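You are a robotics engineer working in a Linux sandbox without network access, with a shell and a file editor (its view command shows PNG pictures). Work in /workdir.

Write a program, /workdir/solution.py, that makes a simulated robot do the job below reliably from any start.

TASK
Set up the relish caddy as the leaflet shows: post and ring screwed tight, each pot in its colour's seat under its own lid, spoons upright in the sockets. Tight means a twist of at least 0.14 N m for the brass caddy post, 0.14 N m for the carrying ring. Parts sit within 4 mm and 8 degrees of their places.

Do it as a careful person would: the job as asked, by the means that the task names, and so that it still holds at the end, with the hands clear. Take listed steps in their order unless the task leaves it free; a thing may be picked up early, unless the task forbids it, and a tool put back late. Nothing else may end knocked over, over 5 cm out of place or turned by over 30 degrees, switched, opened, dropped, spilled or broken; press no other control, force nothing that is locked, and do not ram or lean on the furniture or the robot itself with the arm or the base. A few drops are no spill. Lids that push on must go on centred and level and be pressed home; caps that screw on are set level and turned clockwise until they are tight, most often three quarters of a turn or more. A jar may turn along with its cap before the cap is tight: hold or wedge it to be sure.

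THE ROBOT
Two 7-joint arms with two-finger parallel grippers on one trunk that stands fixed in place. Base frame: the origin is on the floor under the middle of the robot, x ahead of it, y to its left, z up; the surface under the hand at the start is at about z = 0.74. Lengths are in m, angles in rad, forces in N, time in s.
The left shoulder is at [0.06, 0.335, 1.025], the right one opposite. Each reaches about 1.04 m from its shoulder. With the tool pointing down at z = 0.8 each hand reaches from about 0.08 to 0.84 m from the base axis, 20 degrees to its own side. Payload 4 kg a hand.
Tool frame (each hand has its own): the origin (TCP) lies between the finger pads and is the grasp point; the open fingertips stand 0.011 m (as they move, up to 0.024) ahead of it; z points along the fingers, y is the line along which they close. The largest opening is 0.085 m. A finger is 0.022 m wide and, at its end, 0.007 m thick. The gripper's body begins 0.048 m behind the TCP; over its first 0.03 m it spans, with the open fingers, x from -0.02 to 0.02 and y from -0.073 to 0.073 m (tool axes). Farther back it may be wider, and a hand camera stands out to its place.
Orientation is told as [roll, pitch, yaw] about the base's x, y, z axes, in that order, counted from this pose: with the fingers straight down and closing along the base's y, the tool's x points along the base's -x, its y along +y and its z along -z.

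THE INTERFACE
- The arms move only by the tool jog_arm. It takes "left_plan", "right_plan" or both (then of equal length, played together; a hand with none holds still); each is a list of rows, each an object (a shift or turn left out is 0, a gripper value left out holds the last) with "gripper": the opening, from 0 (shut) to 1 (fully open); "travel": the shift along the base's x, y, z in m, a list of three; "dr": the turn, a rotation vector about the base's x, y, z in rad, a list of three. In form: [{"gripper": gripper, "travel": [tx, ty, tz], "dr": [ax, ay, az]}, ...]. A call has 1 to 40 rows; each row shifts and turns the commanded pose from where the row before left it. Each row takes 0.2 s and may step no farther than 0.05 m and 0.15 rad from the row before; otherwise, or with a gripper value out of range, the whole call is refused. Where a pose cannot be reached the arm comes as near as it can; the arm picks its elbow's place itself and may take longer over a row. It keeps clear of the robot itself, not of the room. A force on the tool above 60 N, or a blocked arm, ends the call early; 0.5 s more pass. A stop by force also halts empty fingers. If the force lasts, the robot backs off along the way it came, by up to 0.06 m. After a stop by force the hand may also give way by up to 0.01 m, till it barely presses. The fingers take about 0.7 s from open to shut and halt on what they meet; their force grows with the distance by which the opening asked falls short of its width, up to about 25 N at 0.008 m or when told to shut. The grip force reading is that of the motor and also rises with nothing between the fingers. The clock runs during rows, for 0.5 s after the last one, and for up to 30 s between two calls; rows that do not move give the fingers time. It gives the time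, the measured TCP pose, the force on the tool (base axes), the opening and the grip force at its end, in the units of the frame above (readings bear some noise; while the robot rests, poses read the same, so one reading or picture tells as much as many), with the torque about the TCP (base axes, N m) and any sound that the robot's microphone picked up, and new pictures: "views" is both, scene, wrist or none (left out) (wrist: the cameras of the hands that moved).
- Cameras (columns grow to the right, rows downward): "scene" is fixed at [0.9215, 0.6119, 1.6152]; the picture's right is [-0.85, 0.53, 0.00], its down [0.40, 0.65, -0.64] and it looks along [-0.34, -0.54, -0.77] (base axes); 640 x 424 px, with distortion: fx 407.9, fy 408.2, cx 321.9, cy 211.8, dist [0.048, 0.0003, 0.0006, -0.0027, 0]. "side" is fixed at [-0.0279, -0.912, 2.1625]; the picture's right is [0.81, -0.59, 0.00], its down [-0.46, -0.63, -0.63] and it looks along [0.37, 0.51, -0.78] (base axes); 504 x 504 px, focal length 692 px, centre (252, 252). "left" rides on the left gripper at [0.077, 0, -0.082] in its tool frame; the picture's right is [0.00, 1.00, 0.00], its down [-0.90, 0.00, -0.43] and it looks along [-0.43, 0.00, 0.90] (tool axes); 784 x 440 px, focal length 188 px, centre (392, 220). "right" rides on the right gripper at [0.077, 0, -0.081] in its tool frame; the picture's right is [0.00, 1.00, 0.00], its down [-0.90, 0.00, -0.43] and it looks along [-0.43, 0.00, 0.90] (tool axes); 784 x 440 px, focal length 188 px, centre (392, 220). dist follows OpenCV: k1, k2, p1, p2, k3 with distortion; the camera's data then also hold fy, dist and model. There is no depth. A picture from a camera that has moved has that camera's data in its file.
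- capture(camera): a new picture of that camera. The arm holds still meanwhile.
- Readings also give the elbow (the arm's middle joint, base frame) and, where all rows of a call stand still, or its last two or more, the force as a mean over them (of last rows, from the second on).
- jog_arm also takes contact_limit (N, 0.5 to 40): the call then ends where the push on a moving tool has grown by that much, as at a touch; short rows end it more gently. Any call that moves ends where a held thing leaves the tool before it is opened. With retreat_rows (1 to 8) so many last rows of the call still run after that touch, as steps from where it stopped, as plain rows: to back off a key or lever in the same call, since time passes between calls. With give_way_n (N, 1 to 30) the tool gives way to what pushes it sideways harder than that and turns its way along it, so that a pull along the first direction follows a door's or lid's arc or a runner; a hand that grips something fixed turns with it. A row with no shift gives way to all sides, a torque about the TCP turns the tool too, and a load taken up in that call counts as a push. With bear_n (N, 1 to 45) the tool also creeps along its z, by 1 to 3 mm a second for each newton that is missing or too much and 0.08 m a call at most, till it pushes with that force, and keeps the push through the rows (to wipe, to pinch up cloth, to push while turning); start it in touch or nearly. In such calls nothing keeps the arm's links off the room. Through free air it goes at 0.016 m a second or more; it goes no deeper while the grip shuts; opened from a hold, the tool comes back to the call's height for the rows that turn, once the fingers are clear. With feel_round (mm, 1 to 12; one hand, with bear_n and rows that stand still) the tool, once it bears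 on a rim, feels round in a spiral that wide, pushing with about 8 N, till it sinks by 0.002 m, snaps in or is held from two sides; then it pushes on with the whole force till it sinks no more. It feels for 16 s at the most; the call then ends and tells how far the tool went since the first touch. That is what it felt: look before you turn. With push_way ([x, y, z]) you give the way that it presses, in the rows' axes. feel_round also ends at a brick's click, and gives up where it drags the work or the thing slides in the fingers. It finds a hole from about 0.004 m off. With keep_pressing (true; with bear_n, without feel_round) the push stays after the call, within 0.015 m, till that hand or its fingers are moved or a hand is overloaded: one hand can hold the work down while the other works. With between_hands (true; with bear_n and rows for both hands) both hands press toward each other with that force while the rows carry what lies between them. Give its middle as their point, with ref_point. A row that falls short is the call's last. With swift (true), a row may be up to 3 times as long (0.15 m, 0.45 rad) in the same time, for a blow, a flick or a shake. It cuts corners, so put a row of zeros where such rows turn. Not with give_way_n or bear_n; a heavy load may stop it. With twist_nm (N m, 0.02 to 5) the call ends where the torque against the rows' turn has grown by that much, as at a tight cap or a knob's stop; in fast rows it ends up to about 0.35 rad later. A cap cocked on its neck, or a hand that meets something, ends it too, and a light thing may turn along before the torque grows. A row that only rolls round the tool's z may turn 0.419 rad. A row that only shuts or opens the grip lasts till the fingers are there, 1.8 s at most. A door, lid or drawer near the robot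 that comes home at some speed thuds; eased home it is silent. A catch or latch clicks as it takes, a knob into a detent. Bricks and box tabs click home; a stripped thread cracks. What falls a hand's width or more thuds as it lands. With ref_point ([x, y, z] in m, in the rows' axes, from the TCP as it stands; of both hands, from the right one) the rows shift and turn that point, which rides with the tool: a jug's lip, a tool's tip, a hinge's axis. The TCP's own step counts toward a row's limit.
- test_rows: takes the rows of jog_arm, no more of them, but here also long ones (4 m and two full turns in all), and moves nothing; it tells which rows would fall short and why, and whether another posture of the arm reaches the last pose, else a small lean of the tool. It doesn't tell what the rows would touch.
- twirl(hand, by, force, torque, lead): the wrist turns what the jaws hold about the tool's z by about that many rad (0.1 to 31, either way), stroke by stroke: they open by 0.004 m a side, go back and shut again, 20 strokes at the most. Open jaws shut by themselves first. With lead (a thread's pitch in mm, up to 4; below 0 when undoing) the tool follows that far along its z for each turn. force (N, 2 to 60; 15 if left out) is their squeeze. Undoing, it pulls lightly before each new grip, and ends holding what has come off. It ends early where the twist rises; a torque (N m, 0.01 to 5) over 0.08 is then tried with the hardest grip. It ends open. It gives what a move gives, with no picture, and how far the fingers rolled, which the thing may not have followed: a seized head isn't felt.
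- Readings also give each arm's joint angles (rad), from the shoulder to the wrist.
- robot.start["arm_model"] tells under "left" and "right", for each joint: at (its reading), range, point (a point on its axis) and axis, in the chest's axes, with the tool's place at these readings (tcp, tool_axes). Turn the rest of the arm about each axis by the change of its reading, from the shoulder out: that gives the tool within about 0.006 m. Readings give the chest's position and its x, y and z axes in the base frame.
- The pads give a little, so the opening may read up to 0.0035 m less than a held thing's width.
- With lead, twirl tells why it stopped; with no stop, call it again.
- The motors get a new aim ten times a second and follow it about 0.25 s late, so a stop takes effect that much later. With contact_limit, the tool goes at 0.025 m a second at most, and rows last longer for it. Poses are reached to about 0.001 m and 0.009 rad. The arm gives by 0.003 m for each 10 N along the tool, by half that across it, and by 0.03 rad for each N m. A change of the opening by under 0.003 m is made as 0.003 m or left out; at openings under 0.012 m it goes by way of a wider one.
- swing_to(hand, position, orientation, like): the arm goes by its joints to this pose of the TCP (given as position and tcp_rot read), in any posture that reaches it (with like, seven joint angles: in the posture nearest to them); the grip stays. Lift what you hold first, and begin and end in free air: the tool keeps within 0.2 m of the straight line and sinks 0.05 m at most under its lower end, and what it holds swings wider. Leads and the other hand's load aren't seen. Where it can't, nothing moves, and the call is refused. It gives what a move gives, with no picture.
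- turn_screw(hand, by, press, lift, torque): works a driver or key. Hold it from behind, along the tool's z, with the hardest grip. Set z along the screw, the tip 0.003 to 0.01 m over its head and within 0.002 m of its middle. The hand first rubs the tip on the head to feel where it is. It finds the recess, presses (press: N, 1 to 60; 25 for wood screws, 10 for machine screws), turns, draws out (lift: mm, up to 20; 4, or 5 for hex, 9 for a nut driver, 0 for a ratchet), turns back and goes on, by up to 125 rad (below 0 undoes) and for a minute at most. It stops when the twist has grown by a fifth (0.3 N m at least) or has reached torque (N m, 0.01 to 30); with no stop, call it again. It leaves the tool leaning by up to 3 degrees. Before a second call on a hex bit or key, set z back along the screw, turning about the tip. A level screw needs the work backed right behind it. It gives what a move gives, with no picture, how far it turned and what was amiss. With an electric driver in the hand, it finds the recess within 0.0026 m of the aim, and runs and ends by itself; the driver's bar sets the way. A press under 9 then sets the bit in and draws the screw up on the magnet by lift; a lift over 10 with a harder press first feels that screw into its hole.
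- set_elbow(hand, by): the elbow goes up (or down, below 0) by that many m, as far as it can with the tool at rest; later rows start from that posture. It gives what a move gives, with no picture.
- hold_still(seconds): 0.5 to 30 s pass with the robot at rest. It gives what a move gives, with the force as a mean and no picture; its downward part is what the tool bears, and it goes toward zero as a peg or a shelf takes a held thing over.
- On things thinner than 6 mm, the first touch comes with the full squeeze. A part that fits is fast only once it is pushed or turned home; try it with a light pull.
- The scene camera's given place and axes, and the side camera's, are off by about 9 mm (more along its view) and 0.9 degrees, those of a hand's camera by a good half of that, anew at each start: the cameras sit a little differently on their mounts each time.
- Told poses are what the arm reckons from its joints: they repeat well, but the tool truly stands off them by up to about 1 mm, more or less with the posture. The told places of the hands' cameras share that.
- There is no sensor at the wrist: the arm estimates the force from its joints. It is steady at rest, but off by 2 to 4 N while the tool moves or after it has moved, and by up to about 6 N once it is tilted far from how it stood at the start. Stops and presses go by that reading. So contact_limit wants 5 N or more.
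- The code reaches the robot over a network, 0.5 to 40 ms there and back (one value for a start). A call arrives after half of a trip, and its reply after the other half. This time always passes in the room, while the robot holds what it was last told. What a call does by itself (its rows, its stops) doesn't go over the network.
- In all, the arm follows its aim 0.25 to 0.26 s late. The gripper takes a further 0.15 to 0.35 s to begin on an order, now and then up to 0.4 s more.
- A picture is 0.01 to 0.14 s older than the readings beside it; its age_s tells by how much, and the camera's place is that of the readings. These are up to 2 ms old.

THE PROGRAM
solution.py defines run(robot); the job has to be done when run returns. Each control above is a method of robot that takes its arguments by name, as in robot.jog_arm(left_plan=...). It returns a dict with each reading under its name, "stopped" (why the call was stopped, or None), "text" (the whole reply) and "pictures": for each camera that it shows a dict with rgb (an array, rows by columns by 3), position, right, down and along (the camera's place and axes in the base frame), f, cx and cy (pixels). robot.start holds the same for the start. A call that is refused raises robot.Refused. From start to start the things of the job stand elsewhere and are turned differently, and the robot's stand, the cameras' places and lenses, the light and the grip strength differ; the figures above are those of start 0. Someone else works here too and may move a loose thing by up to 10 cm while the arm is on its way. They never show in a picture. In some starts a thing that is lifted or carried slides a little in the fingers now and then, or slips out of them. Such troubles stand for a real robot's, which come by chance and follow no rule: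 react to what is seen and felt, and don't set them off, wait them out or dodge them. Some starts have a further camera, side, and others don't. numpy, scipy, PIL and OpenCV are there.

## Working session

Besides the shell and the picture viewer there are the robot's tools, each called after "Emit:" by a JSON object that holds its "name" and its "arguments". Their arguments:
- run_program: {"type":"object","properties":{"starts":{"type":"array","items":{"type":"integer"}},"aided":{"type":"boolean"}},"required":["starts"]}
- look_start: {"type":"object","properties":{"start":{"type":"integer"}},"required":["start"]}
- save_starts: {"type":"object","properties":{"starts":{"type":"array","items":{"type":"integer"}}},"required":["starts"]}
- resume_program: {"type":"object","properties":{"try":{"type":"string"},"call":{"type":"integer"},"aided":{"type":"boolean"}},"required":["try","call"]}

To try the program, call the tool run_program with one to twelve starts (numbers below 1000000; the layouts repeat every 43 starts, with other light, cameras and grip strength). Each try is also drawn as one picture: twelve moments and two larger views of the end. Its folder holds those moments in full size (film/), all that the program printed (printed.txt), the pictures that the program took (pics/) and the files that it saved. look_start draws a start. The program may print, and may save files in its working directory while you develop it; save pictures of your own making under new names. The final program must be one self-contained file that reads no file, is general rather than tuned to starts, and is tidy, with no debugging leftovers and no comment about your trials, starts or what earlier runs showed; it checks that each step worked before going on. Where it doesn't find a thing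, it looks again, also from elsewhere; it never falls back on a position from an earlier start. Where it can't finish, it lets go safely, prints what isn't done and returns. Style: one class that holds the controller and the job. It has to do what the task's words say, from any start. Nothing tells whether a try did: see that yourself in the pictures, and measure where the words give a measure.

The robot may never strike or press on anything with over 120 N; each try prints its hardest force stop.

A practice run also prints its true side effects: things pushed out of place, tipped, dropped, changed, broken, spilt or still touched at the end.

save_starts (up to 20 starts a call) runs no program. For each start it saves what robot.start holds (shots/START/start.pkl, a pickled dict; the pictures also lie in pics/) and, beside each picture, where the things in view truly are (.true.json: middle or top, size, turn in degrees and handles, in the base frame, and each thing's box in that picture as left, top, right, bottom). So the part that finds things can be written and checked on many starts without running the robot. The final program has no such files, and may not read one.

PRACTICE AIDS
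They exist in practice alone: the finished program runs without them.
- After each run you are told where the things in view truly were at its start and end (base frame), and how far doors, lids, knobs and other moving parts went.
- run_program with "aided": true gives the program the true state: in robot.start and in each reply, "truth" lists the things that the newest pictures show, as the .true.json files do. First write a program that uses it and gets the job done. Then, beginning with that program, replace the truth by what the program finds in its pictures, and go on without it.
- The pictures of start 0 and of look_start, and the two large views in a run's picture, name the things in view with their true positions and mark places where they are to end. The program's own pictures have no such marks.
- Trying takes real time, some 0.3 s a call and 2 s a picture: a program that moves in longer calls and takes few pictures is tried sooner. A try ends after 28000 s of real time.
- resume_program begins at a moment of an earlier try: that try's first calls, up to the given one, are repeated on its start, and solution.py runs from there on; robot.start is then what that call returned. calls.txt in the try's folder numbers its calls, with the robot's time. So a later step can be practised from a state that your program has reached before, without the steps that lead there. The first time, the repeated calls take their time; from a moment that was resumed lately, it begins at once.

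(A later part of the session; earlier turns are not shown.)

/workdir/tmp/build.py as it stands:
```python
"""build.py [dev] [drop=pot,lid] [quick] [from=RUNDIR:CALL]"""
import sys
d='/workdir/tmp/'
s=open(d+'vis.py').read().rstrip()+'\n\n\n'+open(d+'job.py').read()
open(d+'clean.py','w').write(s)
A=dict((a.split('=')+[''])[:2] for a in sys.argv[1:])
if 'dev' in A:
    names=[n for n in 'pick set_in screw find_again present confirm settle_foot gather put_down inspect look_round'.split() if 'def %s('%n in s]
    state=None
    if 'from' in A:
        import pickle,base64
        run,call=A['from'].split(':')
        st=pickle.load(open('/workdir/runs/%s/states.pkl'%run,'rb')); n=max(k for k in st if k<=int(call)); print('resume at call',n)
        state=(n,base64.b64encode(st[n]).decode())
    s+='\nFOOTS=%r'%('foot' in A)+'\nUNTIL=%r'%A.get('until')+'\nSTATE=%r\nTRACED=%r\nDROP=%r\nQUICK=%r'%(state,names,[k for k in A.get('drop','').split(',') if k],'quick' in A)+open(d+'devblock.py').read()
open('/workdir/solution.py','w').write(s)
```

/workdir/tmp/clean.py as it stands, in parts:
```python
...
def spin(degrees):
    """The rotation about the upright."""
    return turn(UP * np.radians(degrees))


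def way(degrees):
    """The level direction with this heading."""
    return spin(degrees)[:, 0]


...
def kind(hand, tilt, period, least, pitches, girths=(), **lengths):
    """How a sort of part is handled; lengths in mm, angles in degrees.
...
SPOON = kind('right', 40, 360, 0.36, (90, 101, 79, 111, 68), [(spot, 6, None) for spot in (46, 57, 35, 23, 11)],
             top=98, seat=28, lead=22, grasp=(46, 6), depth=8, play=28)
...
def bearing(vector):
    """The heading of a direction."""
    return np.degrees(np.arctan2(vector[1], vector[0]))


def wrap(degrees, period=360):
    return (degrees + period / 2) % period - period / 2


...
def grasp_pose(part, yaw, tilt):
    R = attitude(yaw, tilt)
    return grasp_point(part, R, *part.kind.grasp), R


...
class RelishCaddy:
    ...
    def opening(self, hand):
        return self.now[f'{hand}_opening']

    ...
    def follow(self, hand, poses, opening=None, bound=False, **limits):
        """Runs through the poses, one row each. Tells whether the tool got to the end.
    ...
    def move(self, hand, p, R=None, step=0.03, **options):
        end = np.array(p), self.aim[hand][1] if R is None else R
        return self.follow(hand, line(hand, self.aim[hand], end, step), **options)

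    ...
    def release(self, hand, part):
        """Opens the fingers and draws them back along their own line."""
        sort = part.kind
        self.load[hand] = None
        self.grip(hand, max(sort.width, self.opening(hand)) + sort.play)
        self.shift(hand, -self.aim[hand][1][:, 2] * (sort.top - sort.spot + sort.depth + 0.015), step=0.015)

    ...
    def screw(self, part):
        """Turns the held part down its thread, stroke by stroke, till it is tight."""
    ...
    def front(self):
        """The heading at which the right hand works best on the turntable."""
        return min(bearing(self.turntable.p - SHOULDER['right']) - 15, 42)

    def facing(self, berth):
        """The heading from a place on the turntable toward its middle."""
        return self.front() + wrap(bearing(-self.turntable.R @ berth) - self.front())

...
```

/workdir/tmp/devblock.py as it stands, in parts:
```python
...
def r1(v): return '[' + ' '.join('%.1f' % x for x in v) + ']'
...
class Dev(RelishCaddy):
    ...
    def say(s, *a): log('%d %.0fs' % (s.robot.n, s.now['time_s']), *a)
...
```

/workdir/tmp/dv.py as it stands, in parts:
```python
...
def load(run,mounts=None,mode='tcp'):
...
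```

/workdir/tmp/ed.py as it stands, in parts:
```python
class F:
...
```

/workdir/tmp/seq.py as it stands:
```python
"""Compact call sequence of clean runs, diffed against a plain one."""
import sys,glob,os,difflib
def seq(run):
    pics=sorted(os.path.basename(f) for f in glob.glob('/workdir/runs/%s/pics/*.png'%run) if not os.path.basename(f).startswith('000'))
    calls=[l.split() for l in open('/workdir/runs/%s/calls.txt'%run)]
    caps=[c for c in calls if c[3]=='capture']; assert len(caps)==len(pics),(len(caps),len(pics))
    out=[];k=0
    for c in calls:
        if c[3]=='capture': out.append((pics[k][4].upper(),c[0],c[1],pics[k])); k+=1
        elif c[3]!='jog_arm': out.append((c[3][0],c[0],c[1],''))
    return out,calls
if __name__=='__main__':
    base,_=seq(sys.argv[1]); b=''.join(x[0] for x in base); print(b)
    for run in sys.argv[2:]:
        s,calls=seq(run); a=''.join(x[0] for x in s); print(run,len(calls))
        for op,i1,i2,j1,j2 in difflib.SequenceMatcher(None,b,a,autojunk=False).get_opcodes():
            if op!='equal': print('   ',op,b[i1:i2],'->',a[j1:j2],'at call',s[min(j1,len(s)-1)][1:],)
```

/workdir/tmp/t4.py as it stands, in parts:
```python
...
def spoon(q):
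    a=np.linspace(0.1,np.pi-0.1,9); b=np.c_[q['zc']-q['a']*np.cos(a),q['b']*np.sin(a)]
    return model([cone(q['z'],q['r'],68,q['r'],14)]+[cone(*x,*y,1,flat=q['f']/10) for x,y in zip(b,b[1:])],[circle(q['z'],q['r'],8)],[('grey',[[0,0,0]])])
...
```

Emit:
{"name": "run_program", "arguments": {"starts": [83,84,85,86,87,88,132,90,91,92,93]}}

```text
start 83: the program ran to its end; ended at 1009 s after 534 calls; force stops 0; side effects: none; picture: runs/040_start83/film.png
truly, at the start (base frame, m): caddy foot middle [0.553, 0.13, 0.773], turned 141.0 degrees; caddy turntable middle [0.618, 0.437, 0.761], turned -55.0 degrees; red relish pot middle [0.63, -0.198, 0.771], turned -90.0 degrees; red pot lid middle [0.54, -0.122, 0.759], turned -90.0 degrees; green relish pot middle [0.63, -0.046, 0.771], turned -90.0 degrees; green pot lid middle [0.54, -0.274, 0.759], turned -90.0 degrees; yellow relish pot middle [0.63, -0.274, 0.771], turned -90.0 degrees; yellow pot lid middle [0.54, -0.046, 0.759], turned -90.0 degrees; blue relish pot middle [0.63, -0.122, 0.771], turned -90.0 degrees; blue pot lid middle [0.54, -0.198, 0.759], turned -90.0 degrees; relish spoon middle [0.712, -0.07, 0.793], turned -90.0 degrees; relish spoon middle [0.712, -0.13, 0.793], turned -90.0 degrees; relish spoon middle [0.712, -0.19, 0.793], turned -90.0 degrees; relish spoon middle [0.712, -0.25, 0.793], turned -90.0 degrees; brass caddy post middle [0.692, 0.287, 0.791], turned -90.0 degrees; carrying ring middle [0.542, 0.288, 0.771], turned -90.0 degrees
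truly, at the end (base frame, m): caddy foot middle [0.553, 0.131, 0.773], turned 137.0 degrees; caddy turntable middle [0.553, 0.131, 0.777], turned 162.0 degrees; red relish pot middle [0.607, 0.158, 0.795], turned 113.0 degrees; red pot lid middle [0.608, 0.158, 0.831], turned 109.0 degrees; green relish pot middle [0.526, 0.185, 0.795], turned -157.0 degrees; green pot lid middle [0.527, 0.185, 0.831], turned -157.0 degrees; yellow relish pot middle [0.499, 0.104, 0.795], turned -64.0 degrees; yellow pot lid middle [0.499, 0.105, 0.831], turned -63.0 degrees; blue relish pot middle [0.58, 0.077, 0.795], turned 31.0 degrees; blue pot lid middle [0.579, 0.076, 0.831], turned 31.0 degrees; relish spoon middle [0.47, 0.158, 0.817], turned -141.0 degrees; relish spoon middle [0.575, 0.212, 0.817], turned 151.0 degrees; relish spoon middle [0.636, 0.105, 0.817], turned 40.0 degrees; relish spoon middle [0.53, 0.052, 0.817], turned -42.0 degrees; brass caddy post middle [0.553, 0.131, 0.843], turned 164.0 degrees; carrying ring middle [0.553, 0.131, 0.909], turned 106.0 degrees
The caddy is set up.

start 84: the program ran to its end; ended at 1044 s after 542 calls; force stops 0; side effects: none; picture: runs/040_start84/film.png
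truly, at the start (base frame, m): caddy foot middle [0.558, 0.14, 0.773], turned 165.0 degrees; caddy turntable middle [0.586, 0.456, 0.761], turned -45.0 degrees; red relish pot middle [0.626, -0.208, 0.771], turned -90.0 degrees; red pot lid middle [0.536, -0.132, 0.759], turned -90.0 degrees; green relish pot middle [0.625, -0.056, 0.771], turned -90.0 degrees; green pot lid middle [0.537, -0.284, 0.759], turned -90.0 degrees; yellow relish pot middle [0.627, -0.284, 0.771], turned -90.0 degrees; yellow pot lid middle [0.535, -0.056, 0.759], turned -90.0 degrees; blue relish pot middle [0.626, -0.132, 0.771], turned -90.0 degrees; blue pot lid middle [0.536, -0.208, 0.759], turned -90.0 degrees; relish spoon middle [0.708, -0.079, 0.793], turned -90.0 degrees; relish spoon middle [0.708, -0.139, 0.793], turned -90.0 degrees; relish spoon middle [0.708, -0.199, 0.793], turned -90.0 degrees; relish spoon middle [0.709, -0.259, 0.793], turned -90.0 degrees; brass caddy post middle [0.687, 0.322, 0.791], turned -80.0 degrees; carrying ring middle [0.539, 0.295, 0.771], turned -80.0 degrees
truly, at the end (base frame, m): caddy foot middle [0.558, 0.141, 0.773], turned 164.0 degrees; caddy turntable middle [0.558, 0.141, 0.777], turned 162.0 degrees; red relish pot middle [0.613, 0.168, 0.795], turned 115.0 degrees; red pot lid middle [0.613, 0.167, 0.831], turned 115.0 degrees; green relish pot middle [0.532, 0.195, 0.795], turned -157.0 degrees; green pot lid middle [0.533, 0.195, 0.831], turned -156.0 degrees; yellow relish pot middle [0.504, 0.114, 0.795], turned -63.0 degrees; yellow pot lid middle [0.505, 0.115, 0.831], turned -62.0 degrees; blue relish pot middle [0.585, 0.087, 0.795], turned 26.0 degrees; blue pot lid middle [0.584, 0.086, 0.831], turned 27.0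 degrees; relish spoon middle [0.475, 0.166, 0.817], turned -141.0 degrees; relish spoon middle [0.581, 0.222, 0.817], turned 129.0 degrees; relish spoon middle [0.64, 0.117, 0.817], turned 41.0 degrees; relish spoon middle [0.533, 0.061, 0.817], turned -41.0 degrees; brass caddy post middle [0.558, 0.141, 0.843], turned 180.0 degrees; carrying ring middle [0.558, 0.141, 0.909], turned 107.0 degrees
The caddy is set up.

start 85: the program ran to its end; ended at 1035 s after 553 calls; force stops 0; side effects: none; picture: runs/040_start85/film.png
truly, at the start (base frame, m): caddy foot middle [0.658, 0.164, 0.773], turned 100.0 degrees; caddy turntable middle [0.653, 0.455, 0.761], turned -53.0 degrees; red relish pot middle [0.68, -0.198, 0.771], turned -90.0 degrees; red pot lid middle [0.59, -0.122, 0.759], turned -90.0 degrees; green relish pot middle [0.68, -0.046, 0.771], turned -90.0 degrees; green pot lid middle [0.59, -0.274, 0.759], turned -90.0 degrees; yellow relish pot middle [0.68, -0.274, 0.771], turned -90.0 degrees; yellow pot lid middle [0.59, -0.046, 0.759], turned -90.0 degrees; blue relish pot middle [0.68, -0.122, 0.771], turned -90.0 degrees; blue pot lid middle [0.59, -0.198, 0.759], turned -90.0 degrees; relish spoon middle [0.762, -0.07, 0.793], turned -90.0 degrees; relish spoon middle [0.762, -0.13, 0.793], turned -90.0 degrees; relish spoon middle [0.762, -0.19, 0.793], turned -90.0 degrees; relish spoon middle [0.762, -0.25, 0.793], turned -90.0 degrees; brass caddy post middle [0.732, 0.307, 0.791], turned -88.0 degrees; carrying ring middle [0.582, 0.303, 0.771], turned -88.0 degrees
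truly, at the end (base frame, m): caddy foot middle [0.659, 0.146, 0.773], turned 96.0 degrees; caddy turntable middle [0.659, 0.146, 0.777], turned 158.0 degrees; red relish pot middle [0.716, 0.169, 0.795], turned 111.0 degrees; red pot lid middle [0.716, 0.168, 0.831], turned 110.0 degrees; green relish pot middle [0.637, 0.202, 0.795], turned -162.0 degrees; green pot lid middle [0.638, 0.201, 0.831], turned -161.0 degrees; yellow relish pot middle [0.603, 0.123, 0.795], turned -69.0 degrees; yellow pot lid middle [0.604, 0.124, 0.831], turned -67.0 degrees; blue relish pot middle [0.682, 0.09, 0.795], turned 21.0 degrees; blue pot lid middle [0.681, 0.089, 0.831], turned 22.0 degrees; relish spoon middle [0.585, 0.179, 0.817], turned -146.0 degrees; relish spoon middle [0.688, 0.225, 0.817], turned 124.0 degrees; relish spoon middle [0.738, 0.117, 0.817], turned 42.0 degrees; relish spoon middle [0.628, 0.068, 0.817], turned -46.0 degrees; brass caddy post middle [0.659, 0.146, 0.843], turned 166.0 degrees; carrying ring middle [0.659, 0.146, 0.909], turned 105.0 degrees
The caddy is set up.

start 86: the program ran to its end; ended at 1046 s after 539 calls; force stops 0; side effects: none; picture: runs/040_start86/film.png
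truly, at the start (base frame, m): caddy foot middle [0.654, 0.047, 0.773], turned -12.0 degrees; caddy turntable middle [0.671, 0.398, 0.761], turned -55.0 degrees; red relish pot middle [0.68, -0.298, 0.771], turned -90.0 degrees; red pot lid middle [0.59, -0.222, 0.759], turned -90.0 degrees; green relish pot middle [0.68, -0.146, 0.771], turned -90.0 degrees; green pot lid middle [0.59, -0.374, 0.759], turned -90.0 degrees; yellow relish pot middle [0.68, -0.374, 0.771], turned -90.0 degrees; yellow pot lid middle [0.59, -0.146, 0.759], turned -90.0 degrees; blue relish pot middle [0.68, -0.222, 0.771], turned -90.0 degrees; blue pot lid middle [0.59, -0.298, 0.759], turned -90.0 degrees; relish spoon middle [0.762, -0.17, 0.793], turned -90.0 degrees; relish spoon middle [0.762, -0.23, 0.793], turned -90.0 degrees; relish spoon middle [0.762, -0.29, 0.793], turned -90.0 degrees; relish spoon middle [0.762, -0.35, 0.793], turned -90.0 degrees; brass caddy post middle [0.745, 0.247, 0.791], turned -90.0 degrees; carrying ring middle [0.595, 0.248, 0.771], turned -90.0 degrees
truly, at the end (base frame, m): caddy foot middle [0.654, 0.047, 0.773], turned -12.0 degrees; caddy turntable middle [0.654, 0.047, 0.777], turned 153.0 degrees; red relish pot middle [0.712, 0.064, 0.795], turned 106.0 degrees; red pot lid middle [0.713, 0.064, 0.831], turned 105.0 degrees; green relish pot middle [0.637, 0.105, 0.795], turned -165.0 degrees; green pot lid middle [0.638, 0.104, 0.831], turned -167.0 degrees; yellow relish pot middle [0.596, 0.029, 0.795], turned -73.0 degrees; yellow pot lid middle [0.597, 0.03, 0.831], turned -72.0 degrees; blue relish pot middle [0.672, -0.011, 0.795], turned 19.0 degrees; blue pot lid middle [0.671, -0.012, 0.831], turned 17.0 degrees;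 relish spoon middle [0.581, 0.088, 0.817], turned -151.0 degrees; relish spoon middle [0.694, 0.124, 0.817], turned 141.0 degrees; relish spoon middle [0.731, 0.01, 0.817], turned 33.0 degrees; relish spoon middle [0.615, -0.029, 0.817], turned -52.0 degrees; brass caddy post middle [0.654, 0.047, 0.843], turned 170.0 degrees; carrying ring middle [0.654, 0.047, 0.909], turned 111.0 degrees
The caddy is set up.

start 87: the program ran to its end; ended at 1019 s after 536 calls; force stops 0; side effects: none; picture: runs/040_start87/film.png
truly, at the start (base frame, m): caddy foot middle [0.62, 0.114, 0.773], turned 83.0 degrees; caddy turntable middle [0.602, 0.451, 0.761], turned -51.0 degrees; red relish pot middle [0.627, -0.189, 0.771], turned -91.0 degrees; red pot lid middle [0.539, -0.111, 0.759], turned -91.0 degrees; green relish pot middle [0.631, -0.037, 0.771], turned -91.0 degrees; green pot lid middle [0.536, -0.263, 0.759], turned -91.0 degrees; yellow relish pot middle [0.626, -0.265, 0.771], turned -91.0 degrees; yellow pot lid middle [0.541, -0.035, 0.759], turned -91.0 degrees; blue relish pot middle [0.629, -0.113, 0.771], turned -91.0 degrees; blue pot lid middle [0.537, -0.187, 0.759], turned -91.0 degrees; relish spoon middle [0.712, -0.063, 0.793], turned -91.0 degrees; relish spoon middle [0.711, -0.123, 0.793], turned -91.0 degrees; relish spoon middle [0.71, -0.183, 0.793], turned -91.0 degrees; relish spoon middle [0.709, -0.243, 0.793], turned -91.0 degrees; brass caddy post middle [0.687, 0.307, 0.791], turned -86.0 degrees; carrying ring middle [0.537, 0.297, 0.771], turned -86.0 degrees
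truly, at the end (base frame, m): caddy foot middle [0.62, 0.114, 0.773], turned 78.0 degrees; caddy turntable middle [0.62, 0.114, 0.777], turned 157.0 degrees; red relish pot middle [0.677, 0.136, 0.795], turned 106.0 degrees; red pot lid middle [0.677, 0.135, 0.831], turned 108.0 degrees; green relish pot middle [0.598, 0.17, 0.795], turned -163.0 degrees; green pot lid middle [0.599, 0.169, 0.831], turned -163.0 degrees; yellow relish pot middle [0.564, 0.092, 0.795], turned -69.0 degrees; yellow pot lid middle [0.565, 0.092, 0.831], turned -69.0 degrees; blue relish pot middle [0.643, 0.058, 0.795], turned 20.0 degrees; blue pot lid middle [0.642, 0.057, 0.831], turned 20.0 degrees; relish spoon middle [0.544, 0.149, 0.817], turned -146.0 degrees; relish spoon middle [0.649, 0.193, 0.817], turned 124.0 degrees; relish spoon middle [0.697, 0.079, 0.817], turned 44.0 degrees; relish spoon middle [0.589, 0.036, 0.817], turned -48.0 degrees; brass caddy post middle [0.62, 0.114, 0.843], turned 169.0 degrees; carrying ring middle [0.62, 0.114, 0.909], turned 105.0 degrees
The caddy is set up.

start 88: the program ran to its end; ended at 1032 s after 538 calls; force stops 0; side effects: none; picture: runs/040_start88/film.png
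truly, at the start (base frame, m): caddy foot middle [0.7, 0.124, 0.773], turned 96.0 degrees; caddy turntable middle [0.645, 0.422, 0.761], turned -51.0 degrees; red relish pot middle [0.68, -0.228, 0.771], turned -87.0 degrees; red pot lid middle [0.587, -0.156, 0.759], turned -87.0 degrees; green relish pot middle [0.674, -0.076, 0.771], turned -87.0 degrees; green pot lid middle [0.594, -0.308, 0.759], turned -87.0 degrees; yellow relish pot middle [0.684, -0.304, 0.771], turned -87.0 degrees; yellow pot lid middle [0.584, -0.08, 0.759], turned -87.0 degrees; blue relish pot middle [0.677, -0.152, 0.771], turned -87.0 degrees; blue pot lid middle [0.591, -0.232, 0.759], turned -87.0 degrees; relish spoon middle [0.757, -0.097, 0.793], turned -87.0 degrees; relish spoon middle [0.76, -0.157, 0.793], turned -87.0 degrees; relish spoon middle [0.762, -0.217, 0.793], turned -87.0 degrees; relish spoon middle [0.765, -0.276, 0.793], turned -87.0 degrees; brass caddy post middle [0.731, 0.278, 0.791], turned -86.0 degrees; carrying ring middle [0.582, 0.267, 0.771], turned -86.0 degrees
truly, at the end (base frame, m): caddy turntable middle [0.7, 0.125, 0.777], turned 155.0 degrees; red relish pot middle [0.757, 0.145, 0.795], turned 109.0 degrees; red pot lid middle [0.758, 0.144, 0.831], turned 112.0 degrees; green relish pot middle [0.68, 0.182, 0.795], turned -159.0 degrees; green pot lid middle [0.681, 0.181, 0.831], turned -161.0 degrees; yellow relish pot middle [0.643, 0.105, 0.795], turned -67.0 degrees; yellow pot lid middle [0.644, 0.106, 0.831], turned -67.0 degrees; blue relish pot middle [0.72, 0.068, 0.795], turned 19.0 degrees; blue pot lid middle [0.72, 0.068, 0.831], turned 22.0 degrees; relish spoon middle [0.621, 0.161, 0.817], turned -149.0 degrees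; relish spoon middle [0.734, 0.204, 0.817], turned 121.0 degrees; relish spoon middle [0.778, 0.088, 0.817], turned 41.0 degrees; relish spoon middle [0.664, 0.049, 0.817], turned -46.0 degrees; brass caddy post middle [0.7, 0.125, 0.843], turned 170.0 degrees; carrying ring middle [0.7, 0.125, 0.909], turned 104.0 degrees; relish tray middle [0.664, -0.191, 0.753], turned -87.0 degrees
The caddy is set up.

start 132: the program ran to its end; ended at 1117 s after 559 calls; force stops 0; side effects: none; picture: runs/040_start132/film.png
truly, at the start (base frame, m): caddy foot middle [0.68, 0.13, 0.773], turned -84.0 degrees; caddy turntable middle [0.615, 0.442, 0.761], turned -55.0 degrees; red relish pot middle [0.628, -0.182, 0.771], turned -89.0 degrees; red pot lid middle [0.537, -0.108, 0.759], turned -89.0 degrees; green relish pot middle [0.626, -0.03, 0.771], turned -89.0 degrees; green pot lid middle [0.54, -0.26, 0.759], turned -89.0 degrees; yellow relish pot middle [0.63, -0.258, 0.771], turned -89.0 degrees; yellow pot lid middle [0.536, -0.032, 0.759], turned -89.0 degrees; blue relish pot middle [0.627, -0.106, 0.771], turned -89.0 degrees; blue pot lid middle [0.539, -0.184, 0.759], turned -89.0 degrees; relish spoon middle [0.709, -0.053, 0.793], turned -89.0 degrees; relish spoon middle [0.71, -0.113, 0.793], turned -89.0 degrees; relish spoon middle [0.711, -0.173, 0.793], turned -89.0 degrees; relish spoon middle [0.712, -0.233, 0.793], turned -89.0 degrees; brass caddy post middle [0.689, 0.292, 0.791], turned -90.0 degrees; carrying ring middle [0.539, 0.292, 0.771], turned -90.0 degrees
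truly, at the end (base frame, m): caddy foot middle [0.68, 0.13, 0.773], turned -95.0 degrees; caddy turntable middle [0.68, 0.13, 0.777], turned 156.0 degrees; red relish pot middle [0.737, 0.152, 0.795], turned 110.0 degrees; red pot lid middle [0.738, 0.151, 0.831], turned 113.0 degrees; green relish pot middle [0.659, 0.187, 0.795], turned -162.0 degrees; green pot lid middle [0.66, 0.186, 0.831], turned -162.0 degrees; yellow relish pot middle [0.624, 0.109, 0.795], turned -68.0 degrees; yellow pot lid middle [0.624, 0.11, 0.831], turned -65.0 degrees; blue relish pot middle [0.701, 0.074, 0.795], turned 20.0 degrees; blue pot lid middle [0.701, 0.073, 0.831], turned 22.0 degrees; relish spoon middle [0.605, 0.167, 0.817], turned -147.0 degrees; relish spoon middle [0.715, 0.21, 0.817], turned 145.0 degrees; relish spoon middle [0.759, 0.098, 0.817], turned 43.0 degrees; relish spoon middle [0.65, 0.053, 0.817], turned -37.0 degrees; brass caddy post middle [0.68, 0.13, 0.843], turned 156.0 degrees; carrying ring middle [0.68, 0.13, 0.909], turned 98.0 degrees
The caddy is set up.

start 90: the program ran to its end; ended at 1188 s after 600 calls; force stops 0; side effects: none; picture: runs/040_start90/film.png
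truly, at the start (base frame, m): caddy foot middle [0.588, 0.142, 0.773], turned 56.0 degrees; caddy turntable middle [0.617, 0.462, 0.761], turned -56.0 degrees; red relish pot middle [0.628, -0.205, 0.771], turned -89.0 degrees; red pot lid middle [0.536, -0.131, 0.759], turned -89.0 degrees; green relish pot middle [0.625, -0.053, 0.771], turned -89.0 degrees; green pot lid middle [0.539, -0.283, 0.759], turned -89.0 degrees; yellow relish pot middle [0.629, -0.281, 0.771], turned -89.0 degrees; yellow pot lid middle [0.535, -0.055, 0.759], turned -89.0 degrees; blue relish pot middle [0.626, -0.129, 0.771], turned -89.0 degrees; blue pot lid middle [0.538, -0.207, 0.759], turned -89.0 degrees; relish spoon middle [0.708, -0.076, 0.793], turned -89.0 degrees; relish spoon middle [0.709, -0.136, 0.793], turned -89.0 degrees; relish spoon middle [0.71, -0.196, 0.793], turned -89.0 degrees; relish spoon middle [0.711, -0.256, 0.793], turned -89.0 degrees; brass caddy post middle [0.689, 0.311, 0.791], turned -91.0 degrees; carrying ring middle [0.539, 0.314, 0.771], turned -91.0 degrees
truly, at the end (base frame, m): caddy foot middle [0.588, 0.142, 0.773], turned 56.0 degrees; caddy turntable middle [0.588, 0.141, 0.777], turned 161.0 degrees; red relish pot middle [0.643, 0.167, 0.795], turned 114.0 degrees; red pot lid middle [0.643, 0.166, 0.831], turned 114.0 degrees; green relish pot middle [0.562, 0.196, 0.795], turned -157.0 degrees; green pot lid middle [0.563, 0.196, 0.831], turned -157.0 degrees; yellow relish pot middle [0.533, 0.116, 0.795], turned -62.0 degrees; yellow pot lid middle [0.534, 0.117, 0.831], turned -62.0 degrees; blue relish pot middle [0.613, 0.087, 0.795], turned 25.0 degrees; blue pot lid middle [0.613, 0.086, 0.831], turned 27.0 degrees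; relish spoon middle [0.508, 0.165, 0.817], turned -143.0 degrees; relish spoon middle [0.612, 0.222, 0.817], turned 150.0 degrees; relish spoon middle [0.668, 0.117, 0.817], turned 43.0 degrees; relish spoon middle [0.56, 0.061, 0.817], turned -30.0 degrees; brass caddy post middle [0.588, 0.142, 0.843], turned 168.0 degrees; carrying ring middle [0.588, 0.142, 0.909], turned 103.0 degrees
The caddy is set up.

start 91: the program ran to its end; ended at 1017 s after 536 calls; force stops 0; side effects: none; picture: runs/040_start91/film.png
truly, at the start (base frame, m): caddy foot middle [0.597, 0.135, 0.773], turned -103.0 degrees; caddy turntable middle [0.648, 0.458, 0.761], turned -52.0 degrees; red relish pot middle [0.676, -0.181, 0.771], turned -93.0 degrees; red pot lid middle [0.589, -0.101, 0.759], turned -93.0 degrees; green relish pot middle [0.683, -0.029, 0.771], turned -93.0 degrees; green pot lid middle [0.582, -0.253, 0.759], turned -93.0 degrees; yellow relish pot middle [0.672, -0.257, 0.771], turned -93.0 degrees; yellow pot lid middle [0.593, -0.025, 0.759], turned -93.0 degrees; blue relish pot middle [0.679, -0.105, 0.771], turned -93.0 degrees; blue pot lid middle [0.586, -0.177, 0.759], turned -93.0 degrees; relish spoon middle [0.764, -0.057, 0.793], turned -93.0 degrees; relish spoon middle [0.761, -0.117, 0.793], turned -93.0 degrees; relish spoon middle [0.758, -0.177, 0.793], turned -93.0 degrees; relish spoon middle [0.755, -0.237, 0.793], turned -93.0 degrees; brass caddy post middle [0.731, 0.312, 0.791], turned -87.0 degrees; carrying ring middle [0.581, 0.304, 0.771], turned -87.0 degrees
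truly, at the end (base frame, m): caddy foot middle [0.597, 0.135, 0.773], turned -109.0 degrees; caddy turntable middle [0.598, 0.135, 0.777], turned 160.0 degrees; red relish pot middle [0.653, 0.16, 0.795], turned 108.0 degrees; red pot lid middle [0.653, 0.159, 0.831], turned 110.0 degrees; green relish pot middle [0.573, 0.19, 0.795], turned -164.0 degrees; green pot lid middle [0.574, 0.189, 0.831], turned -161.0 degrees; yellow relish pot middle [0.543, 0.11, 0.795], turned -68.0 degrees; yellow pot lid middle [0.543, 0.111, 0.831], turned -67.0 degrees; blue relish pot middle [0.623, 0.08, 0.795], turned 21.0 degrees; blue pot lid middle [0.622, 0.079, 0.831], turned 22.0 degrees; relish spoon middle [0.516, 0.162, 0.817], turned -143.0 degrees; relish spoon middle [0.623, 0.215, 0.817], turned 127.0 degrees; relish spoon middle [0.674, 0.106, 0.817], turned 37.0 degrees; relish spoon middle [0.568, 0.055, 0.817], turned -47.0 degrees; brass caddy post middle [0.597, 0.135, 0.843], turned 168.0 degrees; carrying ring middle [0.597, 0.135, 0.909], turned 104.0 degrees
The caddy is set up.

start 92: the program ran to its end; ended at 1052 s after 549 calls; force stops 0; side effects: none; picture: runs/040_start92/film.png
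truly, at the start (base frame, m): caddy foot middle [0.641, 0.051, 0.773], turned 24.0 degrees; caddy turntable middle [0.638, 0.374, 0.761], turned -47.0 degrees; red relish pot middle [0.682, -0.311, 0.771], turned -87.0 degrees; red pot lid middle [0.588, -0.24, 0.759], turned -87.0 degrees; green relish pot middle [0.674, -0.159, 0.771], turned -87.0 degrees; green pot lid middle [0.596, -0.392, 0.759], turned -87.0 degrees; yellow relish pot middle [0.686, -0.387, 0.771], turned -87.0 degrees; yellow pot lid middle [0.584, -0.164, 0.759], turned -87.0 degrees; blue relish pot middle [0.678, -0.235, 0.771], turned -87.0 degrees; blue pot lid middle [0.592, -0.316, 0.759], turned -87.0 degrees; relish spoon middle [0.757, -0.179, 0.793], turned -87.0 degrees; relish spoon middle [0.76, -0.239, 0.793], turned -87.0 degrees; relish spoon middle [0.764, -0.299, 0.793], turned -87.0 degrees; relish spoon middle [0.767, -0.358, 0.793], turned -87.0 degrees; brass caddy post middle [0.734, 0.236, 0.791], turned -82.0 degrees; carrying ring middle [0.585, 0.215, 0.771], turned -82.0 degrees
truly, at the end (base frame, m): caddy foot middle [0.641, 0.051, 0.773], turned 22.0 degrees; caddy turntable middle [0.641, 0.051, 0.777], turned 153.0 degrees; red relish pot middle [0.699, 0.068, 0.795], turned 107.0 degrees; red pot lid middle [0.7, 0.068, 0.831], turned 108.0 degrees; green relish pot middle [0.624, 0.109, 0.795], turned 166.0 degrees; green pot lid middle [0.625, 0.109, 0.831], turned -163.0 degrees; yellow relish pot middle [0.584, 0.034, 0.795], turned -69.0 degrees; yellow pot lid middle [0.585, 0.035, 0.831], turned -69.0 degrees; blue relish pot middle [0.659, -0.007, 0.795], turned 20.0 degrees; blue pot lid middle [0.658, -0.008, 0.831], turned 20.0 degrees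; relish spoon middle [0.565, 0.091, 0.817], turned -151.0 degrees; relish spoon middle [0.677, 0.127, 0.817], turned 119.0 degrees; relish spoon middle [0.714, 0.01, 0.817], turned 44.0 degrees; relish spoon middle [0.601, -0.024, 0.817], turned -48.0 degrees; brass caddy post middle [0.641, 0.051, 0.843], turned 177.0 degrees; carrying ring middle [0.641, 0.051, 0.909], turned 107.0 degrees
The caddy is set up.

start 93: the program ran to its end; ended at 1063 s after 557 calls; force stops 0; side effects: none; picture: runs/040_start93/film.png
truly, at the start (base frame, m): caddy foot middle [0.639, 0.166, 0.773], turned 72.0 degrees; caddy turntable middle [0.618, 0.482, 0.761], turned -53.0 degrees; red relish pot middle [0.625, -0.14, 0.771], turned -91.0 degrees; red pot lid middle [0.537, -0.062, 0.759], turned -91.0 degrees; green relish pot middle [0.629, 0.012, 0.771], turned -91.0 degrees; green pot lid middle [0.533, -0.214, 0.759], turned -91.0 degrees; yellow relish pot middle [0.623, -0.216, 0.771], turned -91.0 degrees; yellow pot lid middle [0.539, 0.014, 0.759], turned -91.0 degrees; blue relish pot middle [0.627, -0.064, 0.771], turned -91.0 degrees; blue pot lid middle [0.535, -0.138, 0.759], turned -91.0 degrees; relish spoon middle [0.711, -0.014, 0.793], turned -91.0 degrees; relish spoon middle [0.709, -0.074, 0.793], turned -91.0 degrees; relish spoon middle [0.708, -0.134, 0.793], turned -91.0 degrees; relish spoon middle [0.706, -0.194, 0.793], turned -91.0 degrees; brass caddy post middle [0.697, 0.334, 0.791], turned -88.0 degrees; carrying ring middle [0.547, 0.33, 0.771], turned -88.0 degrees
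truly, at the end (base frame, m): caddy foot middle [0.639, 0.166, 0.773], turned 72.0 degrees; caddy turntable middle [0.64, 0.166, 0.777], turned 160.0 degrees; red relish pot middle [0.695, 0.191, 0.795], turned 109.0 degrees; red pot lid middle [0.696, 0.19, 0.831], turned 110.0 degrees; green relish pot middle [0.615, 0.221, 0.795], turned -151.0 degrees; green pot lid middle [0.617, 0.221, 0.831], turned -160.0 degrees; yellow relish pot middle [0.584, 0.142, 0.795], turned -68.0 degrees; yellow pot lid middle [0.585, 0.142, 0.831], turned -67.0 degrees; blue relish pot middle [0.664, 0.11, 0.795], turned 30.0 degrees; blue pot lid middle [0.663, 0.11, 0.831], turned 23.0 degrees; relish spoon middle [0.559, 0.197, 0.817], turned -144.0 degrees; relish spoon middle [0.666, 0.246, 0.817], turned 126.0 degrees; relish spoon middle [0.718, 0.134, 0.817], turned 44.0 degrees; relish spoon middle [0.611, 0.089, 0.817], turned -46.0 degrees; brass caddy post middle [0.639, 0.166, 0.843], turned 171.0 degrees; carrying ring middle [0.639, 0.166, 0.909], turned 109.0 degrees
The caddy is set up.
```

```bash
cd /workdir; cat > tmp/meas.py <<'E'
"""stdin: start | tt x y yaw | red pot, lid, green pot, lid, yellow pot, lid, blue pot, lid | 4 spoons  (mm)"""
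import sys,numpy as np
w=lambda a:np.array([np.cos(np.radians(a)),np.sin(np.radians(a))])
for l in sys.stdin:
    v=np.array(l.replace('|',' ').split(),float); c,h=v[1:3],v[3]; P=v[4:20].reshape(4,2,2); S=v[20:].reshape(4,2)
    po=[np.linalg.norm(p[0]-c-60*w(h+a)) for p,a in zip(P,(225,315,45,135))]; li=np.linalg.norm(P[:,0]-P[:,1],axis=1)
    so=[min(np.linalg.norm(s-c-84*w(h+a)) for a in (0,90,180,270)) for s in S]
    print(int(v[0]),'pots<=%.1f lids<=%.1f'%(max(po),max(li)),'spoons',np.round(so,1))
E
python3 tmp/meas.py <<'E'
83|553 131 162|607 158 608 158 526 185 527 185 499 104 499 105 580 77 579 76|470 158 575 212 636 105 530 52
84|558 141 162|613 168 613 167 532 195 533 195 504 114 505 115 585 87 584 86|475 166 581 222 640 117 533 61
85|659 146 158|716 169 716 168 637 202 638 201 603 123 604 124 682 90 681 89|585 179 688 225 738 117 628 68
86|654 47 153|712 64 713 64 637 105 638 104 596 29 597 30 672 -11 671 -12|581 88 694 124 731 10 615 -29
87|620 114 157|677 136 677 135 598 170 599 169 564 92 565 92 643 58 642 57|544 149 649 193 697 79 589 36
88|700 125 155|757 145 758 144 680 182 681 181 643 105 644 106 720 68 720 68|621 161 734 204 778 88 664 49
132|680 130 156|737 152 738 151 659 187 660 186 624 109 624 110 701 74 701 73|605 167 715 210 759 98 650 53
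90|588 141 161|643 167 643 166 562 196 563 196 533 116 534 117 613 87 613 86|508 165 612 222 668 117 560 61
91|598 135 160|653 160 653 159 573 190 574 189 543 110 543 111 623 80 622 79|516 162 623 215 674 106 568 55
92|641 51 153|699 68 700 68 624 109 625 109 584 34 585 35 659 -7 658 -8|565 91 677 127 714 10 601 -24
93|640 166 160|695 191 696 190 615 221 617 221 584 142 585 142 664 110 663 110|559 197 666 246 718 134 611 89
E
python3 tmp/seq.py 037_start73 $(cd runs; ls -d 040_*) | tail -n +2 | sed "s/insert  -> /+/; s/at call//; s/'//g" | cut -c1-70
```

```text
83 pots<=0.6 lids<=1.4 spoons [3.3 4.1 3.1 3.1]
84 pots<=1.6 lids<=1.4 spoons [3.3 3.2 2.9 1. ]
85 pots<=1.8 lids<=1.4 spoons [4.2 2.7 2.7 0.5]
86 pots<=1.8 lids<=1.4 spoons [3.4 2.9 2.4 1.4]
87 pots<=1.4 lids<=1.4 spoons [2.5 4.2 2.2 1.9]
88 pots<=0.8 lids<=1.4 spoons [2.9 3.2 2.4 0.5]
132 pots<=1.1 lids<=1.4 spoons [3.3 3.4 3.1 4.2]
90 pots<=1.7 lids<=1.4 spoons [3.4 3.7 3.4 0.9]
91 pots<=0.7 lids<=1.4 spoons [3.5 3.9 2.9 1.7]
92 pots<=1.8 lids<=1.4 spoons [2.2 2.4 3.4 1.9]
93 pots<=2.1 lids<=2.0 spoons [3.1 2.9 3.4 2. ]
040_start132 559
    +RL  (48, 118.1, 060_right.png)
    +LLLLLL  (59, 135.6, 074_left.png)
    +LR  (540, 1073.9, 589_left.png)
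040_start83 534
040_start84 542
    +Lt  (80, 189.1, 100_left.png)
040_start85 553
    +LLL  (20, 55.5, 027_left.png)
040_start86 539
040_start87 536
040_start88 538
    +R  (160, 412.6, 194_right.png)
040_start90 600
    +LLLLLLLLLLLL  (43, 107.9, 055_left.png)
    +LLLLLLL  (93, 231.2, 113_left.png)
    +Lt  (152, 372.6, 180_left.png)
    +LR  (580, 1144.8, 629_left.png)
040_start91 536
040_start92 549
    +R  (180, 442.7, 214_right.png)
    +RL  (219, 505.1, 256_right.png)
040_start93 557
    +RR  (3, 8.3, 004_right.png)
    +sRRRRRRR  (290, 631.4, )
```

```bash
cd /workdir
ls runs | head -4; ls runs/00[123]*/pics | grep png | head -40; ls runs/00[123]*/*.png
```

```text
004_start0
005_start0
006_start0
007_start0ls: cannot access 'runs/00[123]*/pics': No such file or directory
ls: cannot access 'runs/00[123]*/*.png': No such file or directory
```

```bash
cd /workdir; for d in runs/00[4-9]* runs/01[01]*; do echo $d $(ls $d/pics | grep -c png) $(ls $d | tr '\n' ' '); done; cat > solution.py <<'E'
import numpy as np
from scipy.spatial.transform import Rotation as Rot
def att(yaw, tilt): return (Rot.from_euler('z', yaw, degrees=True) * Rot.from_euler('y', -tilt, degrees=True)).as_matrix() @ np.diag([-1., 1, -1])
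def run(robot):
    now = robot.start
    def go(p, R):
        nonlocal now
        q = np.array(now['left_position']); Q = Rot.from_euler('xyz', now['left_tcp_rot']).as_matrix() @ att(0, 0)
        v = Rot.from_matrix(R @ Q.T).as_rotvec(); n = int(max(np.linalg.norm(p - q) / .02, np.linalg.norm(v) / .1)) + 1
        now = robot.jog_arm(left_plan=[{'gripper': 0, 'travel': ((p - q) / n).tolist(), 'dr': (v / n).tolist()}] * n)
        print(now['left_position'], now['stopped'])
    go(np.array([.55, .2, 1.0]), att(0, 30))
    go(np.array([.6, .2, .97]), att(0, 60)); robot.capture(camera='left')
    go(np.array([.7, .2, .95]), att(0, 60)); robot.capture(camera='left')
E
python3 - <<'E'
import cv2,numpy as np
a=cv2.imread('/workdir/runs/037_start75/pics/077_left.png')[235:350,115:265]
b=cv2.imread('/workdir/runs/037_start78/pics/124_left.png')[105:220,540:690]
c=cv2.imread('/workdir/runs/037_start79/pics/605_right.png')[5:120,440:590]
d=cv2.imread('/workdir/runs/037_start79/pics/608_left.png')[55:170,100:250]
cv2.imwrite('/workdir/tmp/a.png',cv2.resize(np.vstack([np.hstack([a,b]),np.hstack([c,d])]),None,fx=4.2,fy=4.2,interpolation=cv2.INTER_CUBIC))
E
cp tmp/final_037.py solution.py
```

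```text
runs/004_start0 23 calls.txt film film.png pics printed.txt shots.pkl solution.py
runs/005_start0 21 calls.txt film film.png pics printed.txt shots.pkl solution.py
runs/006_start0 18 calls.txt film film.png pics printed.txt shots.pkl solution.py
runs/007_start0 9 calls.txt film film.png pics printed.txt shots.pkl solution.py
runs/008_start0 12 calls.txt film film.png pics printed.txt shots.pkl solution.py
runs/009_start0 14 calls.txt film film.png pics printed.txt shots.pkl solution.py
runs/010_start0 7 calls.txt film film.png pics printed.txt shots.pkl solution.py
runs/011_start0 46 calls.txt film film.png pics printed.txt shots.pkl solution.py
```

View /workdir/tmp/a.png

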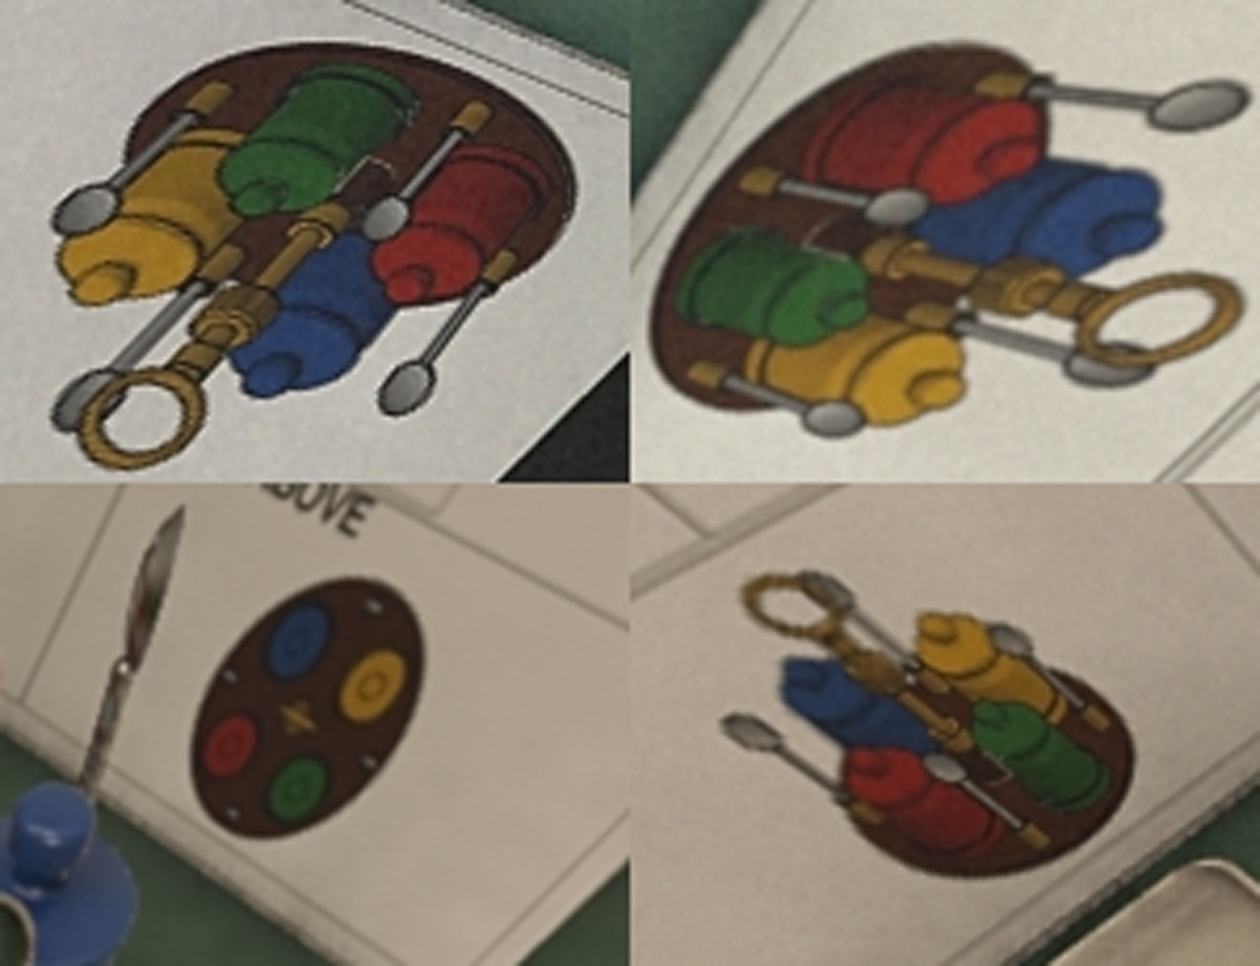

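```bash
cd /workdir
cat > tmp/s3.py <<'E'
import pickle,sys,numpy as np
def shots(run):
    f=open('/workdir/runs/%s/shots.pkl'%run,'rb')
    while True:
        try: yield pickle.load(f)
        except EOFError: return
for run in sys.argv[1:]:
    seen={}
    for s in shots(run):
        T=[t for t in s['truth'] or [] if t['name']=='relish spoon']
        for n,p,R,m in s['parts']:
            if n.startswith('spoon') and 'rack' not in n and p is not None and T:
                c=p+.049*R[:,2]; t=min(T,key=lambda t:np.linalg.norm(c-t['centre']))
                if np.linalg.norm(c-t['centre'])<.008:
                    e=int(round((np.degrees(np.arctan2(R[1,0],R[0,0]))-t['yaw']+90)%180-90)); L=seen.setdefault(n,[])
                    if (not L or L[-1]!=(e,m)) and not (L and L[-1][1]): L.append((e,m))
    print(run,{n[-1]:[e for e,m in L] for n,L in seen.items()})
E
python3 tmp/s3.py 028_start54 028_start56 028_start57 028_start59 028_start60 028_start61 032_start100 032_start110
```

```text
028_start54 {'1': [0, -7, -7], '2': [0, -2, -3, -2], '3': [0, -7, -8, -8], '4': [0, -3, -4]}
028_start56 {'1': [0, 3, 4, 3], '2': [0, -3, -3], '3': [0, 8, 7], '4': [0, 8, 8]}
028_start57 {'1': [0, 6, 5], '2': [0, -4, -3, -3], '3': [0, 9, 9], '4': [0, 10, 9, 9]}
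028_start59 {'1': [0, -12, -12], '2': [0, 9, 10, 9], '3': [0, -21, -21], '4': [0, -13, -13]}
028_start60 {'1': [0, -17, -18, -17], '2': [0, -3, -4], '3': [0, 2, 2], '4': [0, 2, -5, -6]}
028_start61 {'1': [0, -13, -13], '2': [0, -4, -11, -12], '3': [0, -4, -13, -13], '4': [0, -16, -17]}
032_start100 {'1': [0, 4, 4], '2': [0, 11, 11], '3': [0, 11, 9], '4': [0, 6, 7, 6]}
032_start110 {'1': [0, -14, -14], '2': [0, -5, -5], '3': [0, -8, -8], '4': [0, 13, 13]}
```

```bash
cd /workdir/tmp; cat ed.py; cat > e60.py <<'E'
from ed import F
j=F('job.py')
j("""    tilt: lean of the tool; period: turn after which the part looks the same (0: any); least: the support at which
    it counts as seen; pitches: leans at which it may rest after a fall; girths: height, width and own axis (None:
    any across) of the holds on it when it lies, the handiest first; top: its height; seat: height of its base over
    the table when set in; lead: the way it goes down into its place; grasp: height and width at which it is held
    when it stands; depth: how far the fingertips pass that spot; play: extra opening.
""","""    tilt: lean of the tool; period: turn after which the part looks the same (0: its turn hardly shows); least: the
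    support at which it counts as seen; pitches: leans at which it may rest after a fall; girths: height, width and
    own axis (None: any across) of the holds on it when it lies, the handiest first; top: its height; seat: height
    of its base over the table when set in; lead: the way it goes down into its place; grasp: height and width at
    which it is held when it stands; depth: how far the fingertips pass that spot; play: extra opening.
""")
j("SPOON = kind('right', 40, 360, 0.36,","SPOON = kind('right', 40, 0, 0.36,")
j("""                self.screw(part)
            self.release(hand, part)
""","""                self.screw(part)
            elif part.kind is SPOON:
                self.face(part)
            self.release(hand, part)
""")
j("""        \"\"\"Turns the turntable, by a socket between the fingers, till a place on it faces the heading.\"\"\"""",
"""        \"\"\"Turns the turntable gently, by a socket between the fingers, till a place on it faces the heading.\"\"\"""")
j("int(abs(end - start) / 6) + 2)[1:]","int(abs(end - start) / 2.4) + 2)[1:]")
j("""        raise RuntimeError('the turntable does not turn as it should')
""","""        raise RuntimeError('the turntable does not turn as it should')

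    def face(self, spoon):
        \"\"\"Turns a spoon in its socket, stroke by stroke, till its bowl lies along the line that the leaflet shows.\"\"\"
        hand, least, most = 'right', self.facing(spoon.berth) - 55, self.front() + 25
        self.load[hand], spoon.R = None, spin(bearing(spoon.R[:, 0]))
        needed = wrap(bearing(self.turntable.R[:, 0]) - bearing(spoon.R[:, 0]), 180)
        count = int(np.ceil((abs(needed) - 2) / max(most - least, 20)))
        for _ in range(count):
            yaws = (least + most) / 2 + needed / count * np.linspace(-0.5, 0.5, 9)
            poses = [grasp_pose(spoon, yaw, SPOON.tilt) for yaw in yaws]
            self.grip(hand, 0.016, bound=True)
            self.move(hand, *poses[0], step=0.005)
            self.grip(hand, 0, bound=True)
            if abs(self.opening(hand) - SPOON.width) > 0.002 or not self.follow(hand, poses[1:], bound=True):
                return
            spoon.R = spin(needed / count) @ spoon.R
""")
d=F('devblock.py')
d("""    skipped = False
""","""    def spoons_now(s, tag):
        T = s.robot.live or []; tt = [t for t in T if t['name'] == 'caddy turntable']
        if not tt: return s.say('  SP', tag, '-')
        c, h, row = np.array(tt[0]['centre']), tt[0]['yaw'], {}
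        for t in T:
            o, a = min((np.linalg.norm((t['centre'] - c - .084 * way(h + a))[:2]) * 1e3, a) for a in (0, 90, 180, 270))
            if t['name'] == 'relish spoon' and o < 8: row[a] = '%d:t%d,y%d' % (a, t['tilt'], wrap(t['yaw'] - h, 180))
        s.say('  SP', tag, *row.values(), 'tt', h)
    def grip(s, hand, opening, bound=False):
        super().grip(hand, opening, bound); who = sys._getframe(1).f_code.co_name
        if hand == 'right' and any(p.mounted for p in s.spoons) and who in ('face', 'release', 'present'): s.spoons_now('%s o%.0f/%.1f q7 %.2f F%s' % (who, 1e3 * opening, 1e3 * s.opening(hand), s.now['right_joint angles'][6], r1(s.now['right_wrist_force'])))
    def let_go(s): s.spoons_now('END'); super().let_go()
    skipped = False
""")
E
python3 e60.py; cd ..; python3 tmp/build.py dev quick; awk 'length>120' tmp/clean.py
```

```text
class F:
    def __init__(s,n): s.p='/workdir/tmp/'+n; s.s=open(s.p).read()
    def __call__(s,a,b):
        assert s.s.count(a)==1,(s.s.count(a),a); s.s=s.s.replace(a,b); open(s.p,'w').write(s.s)
```

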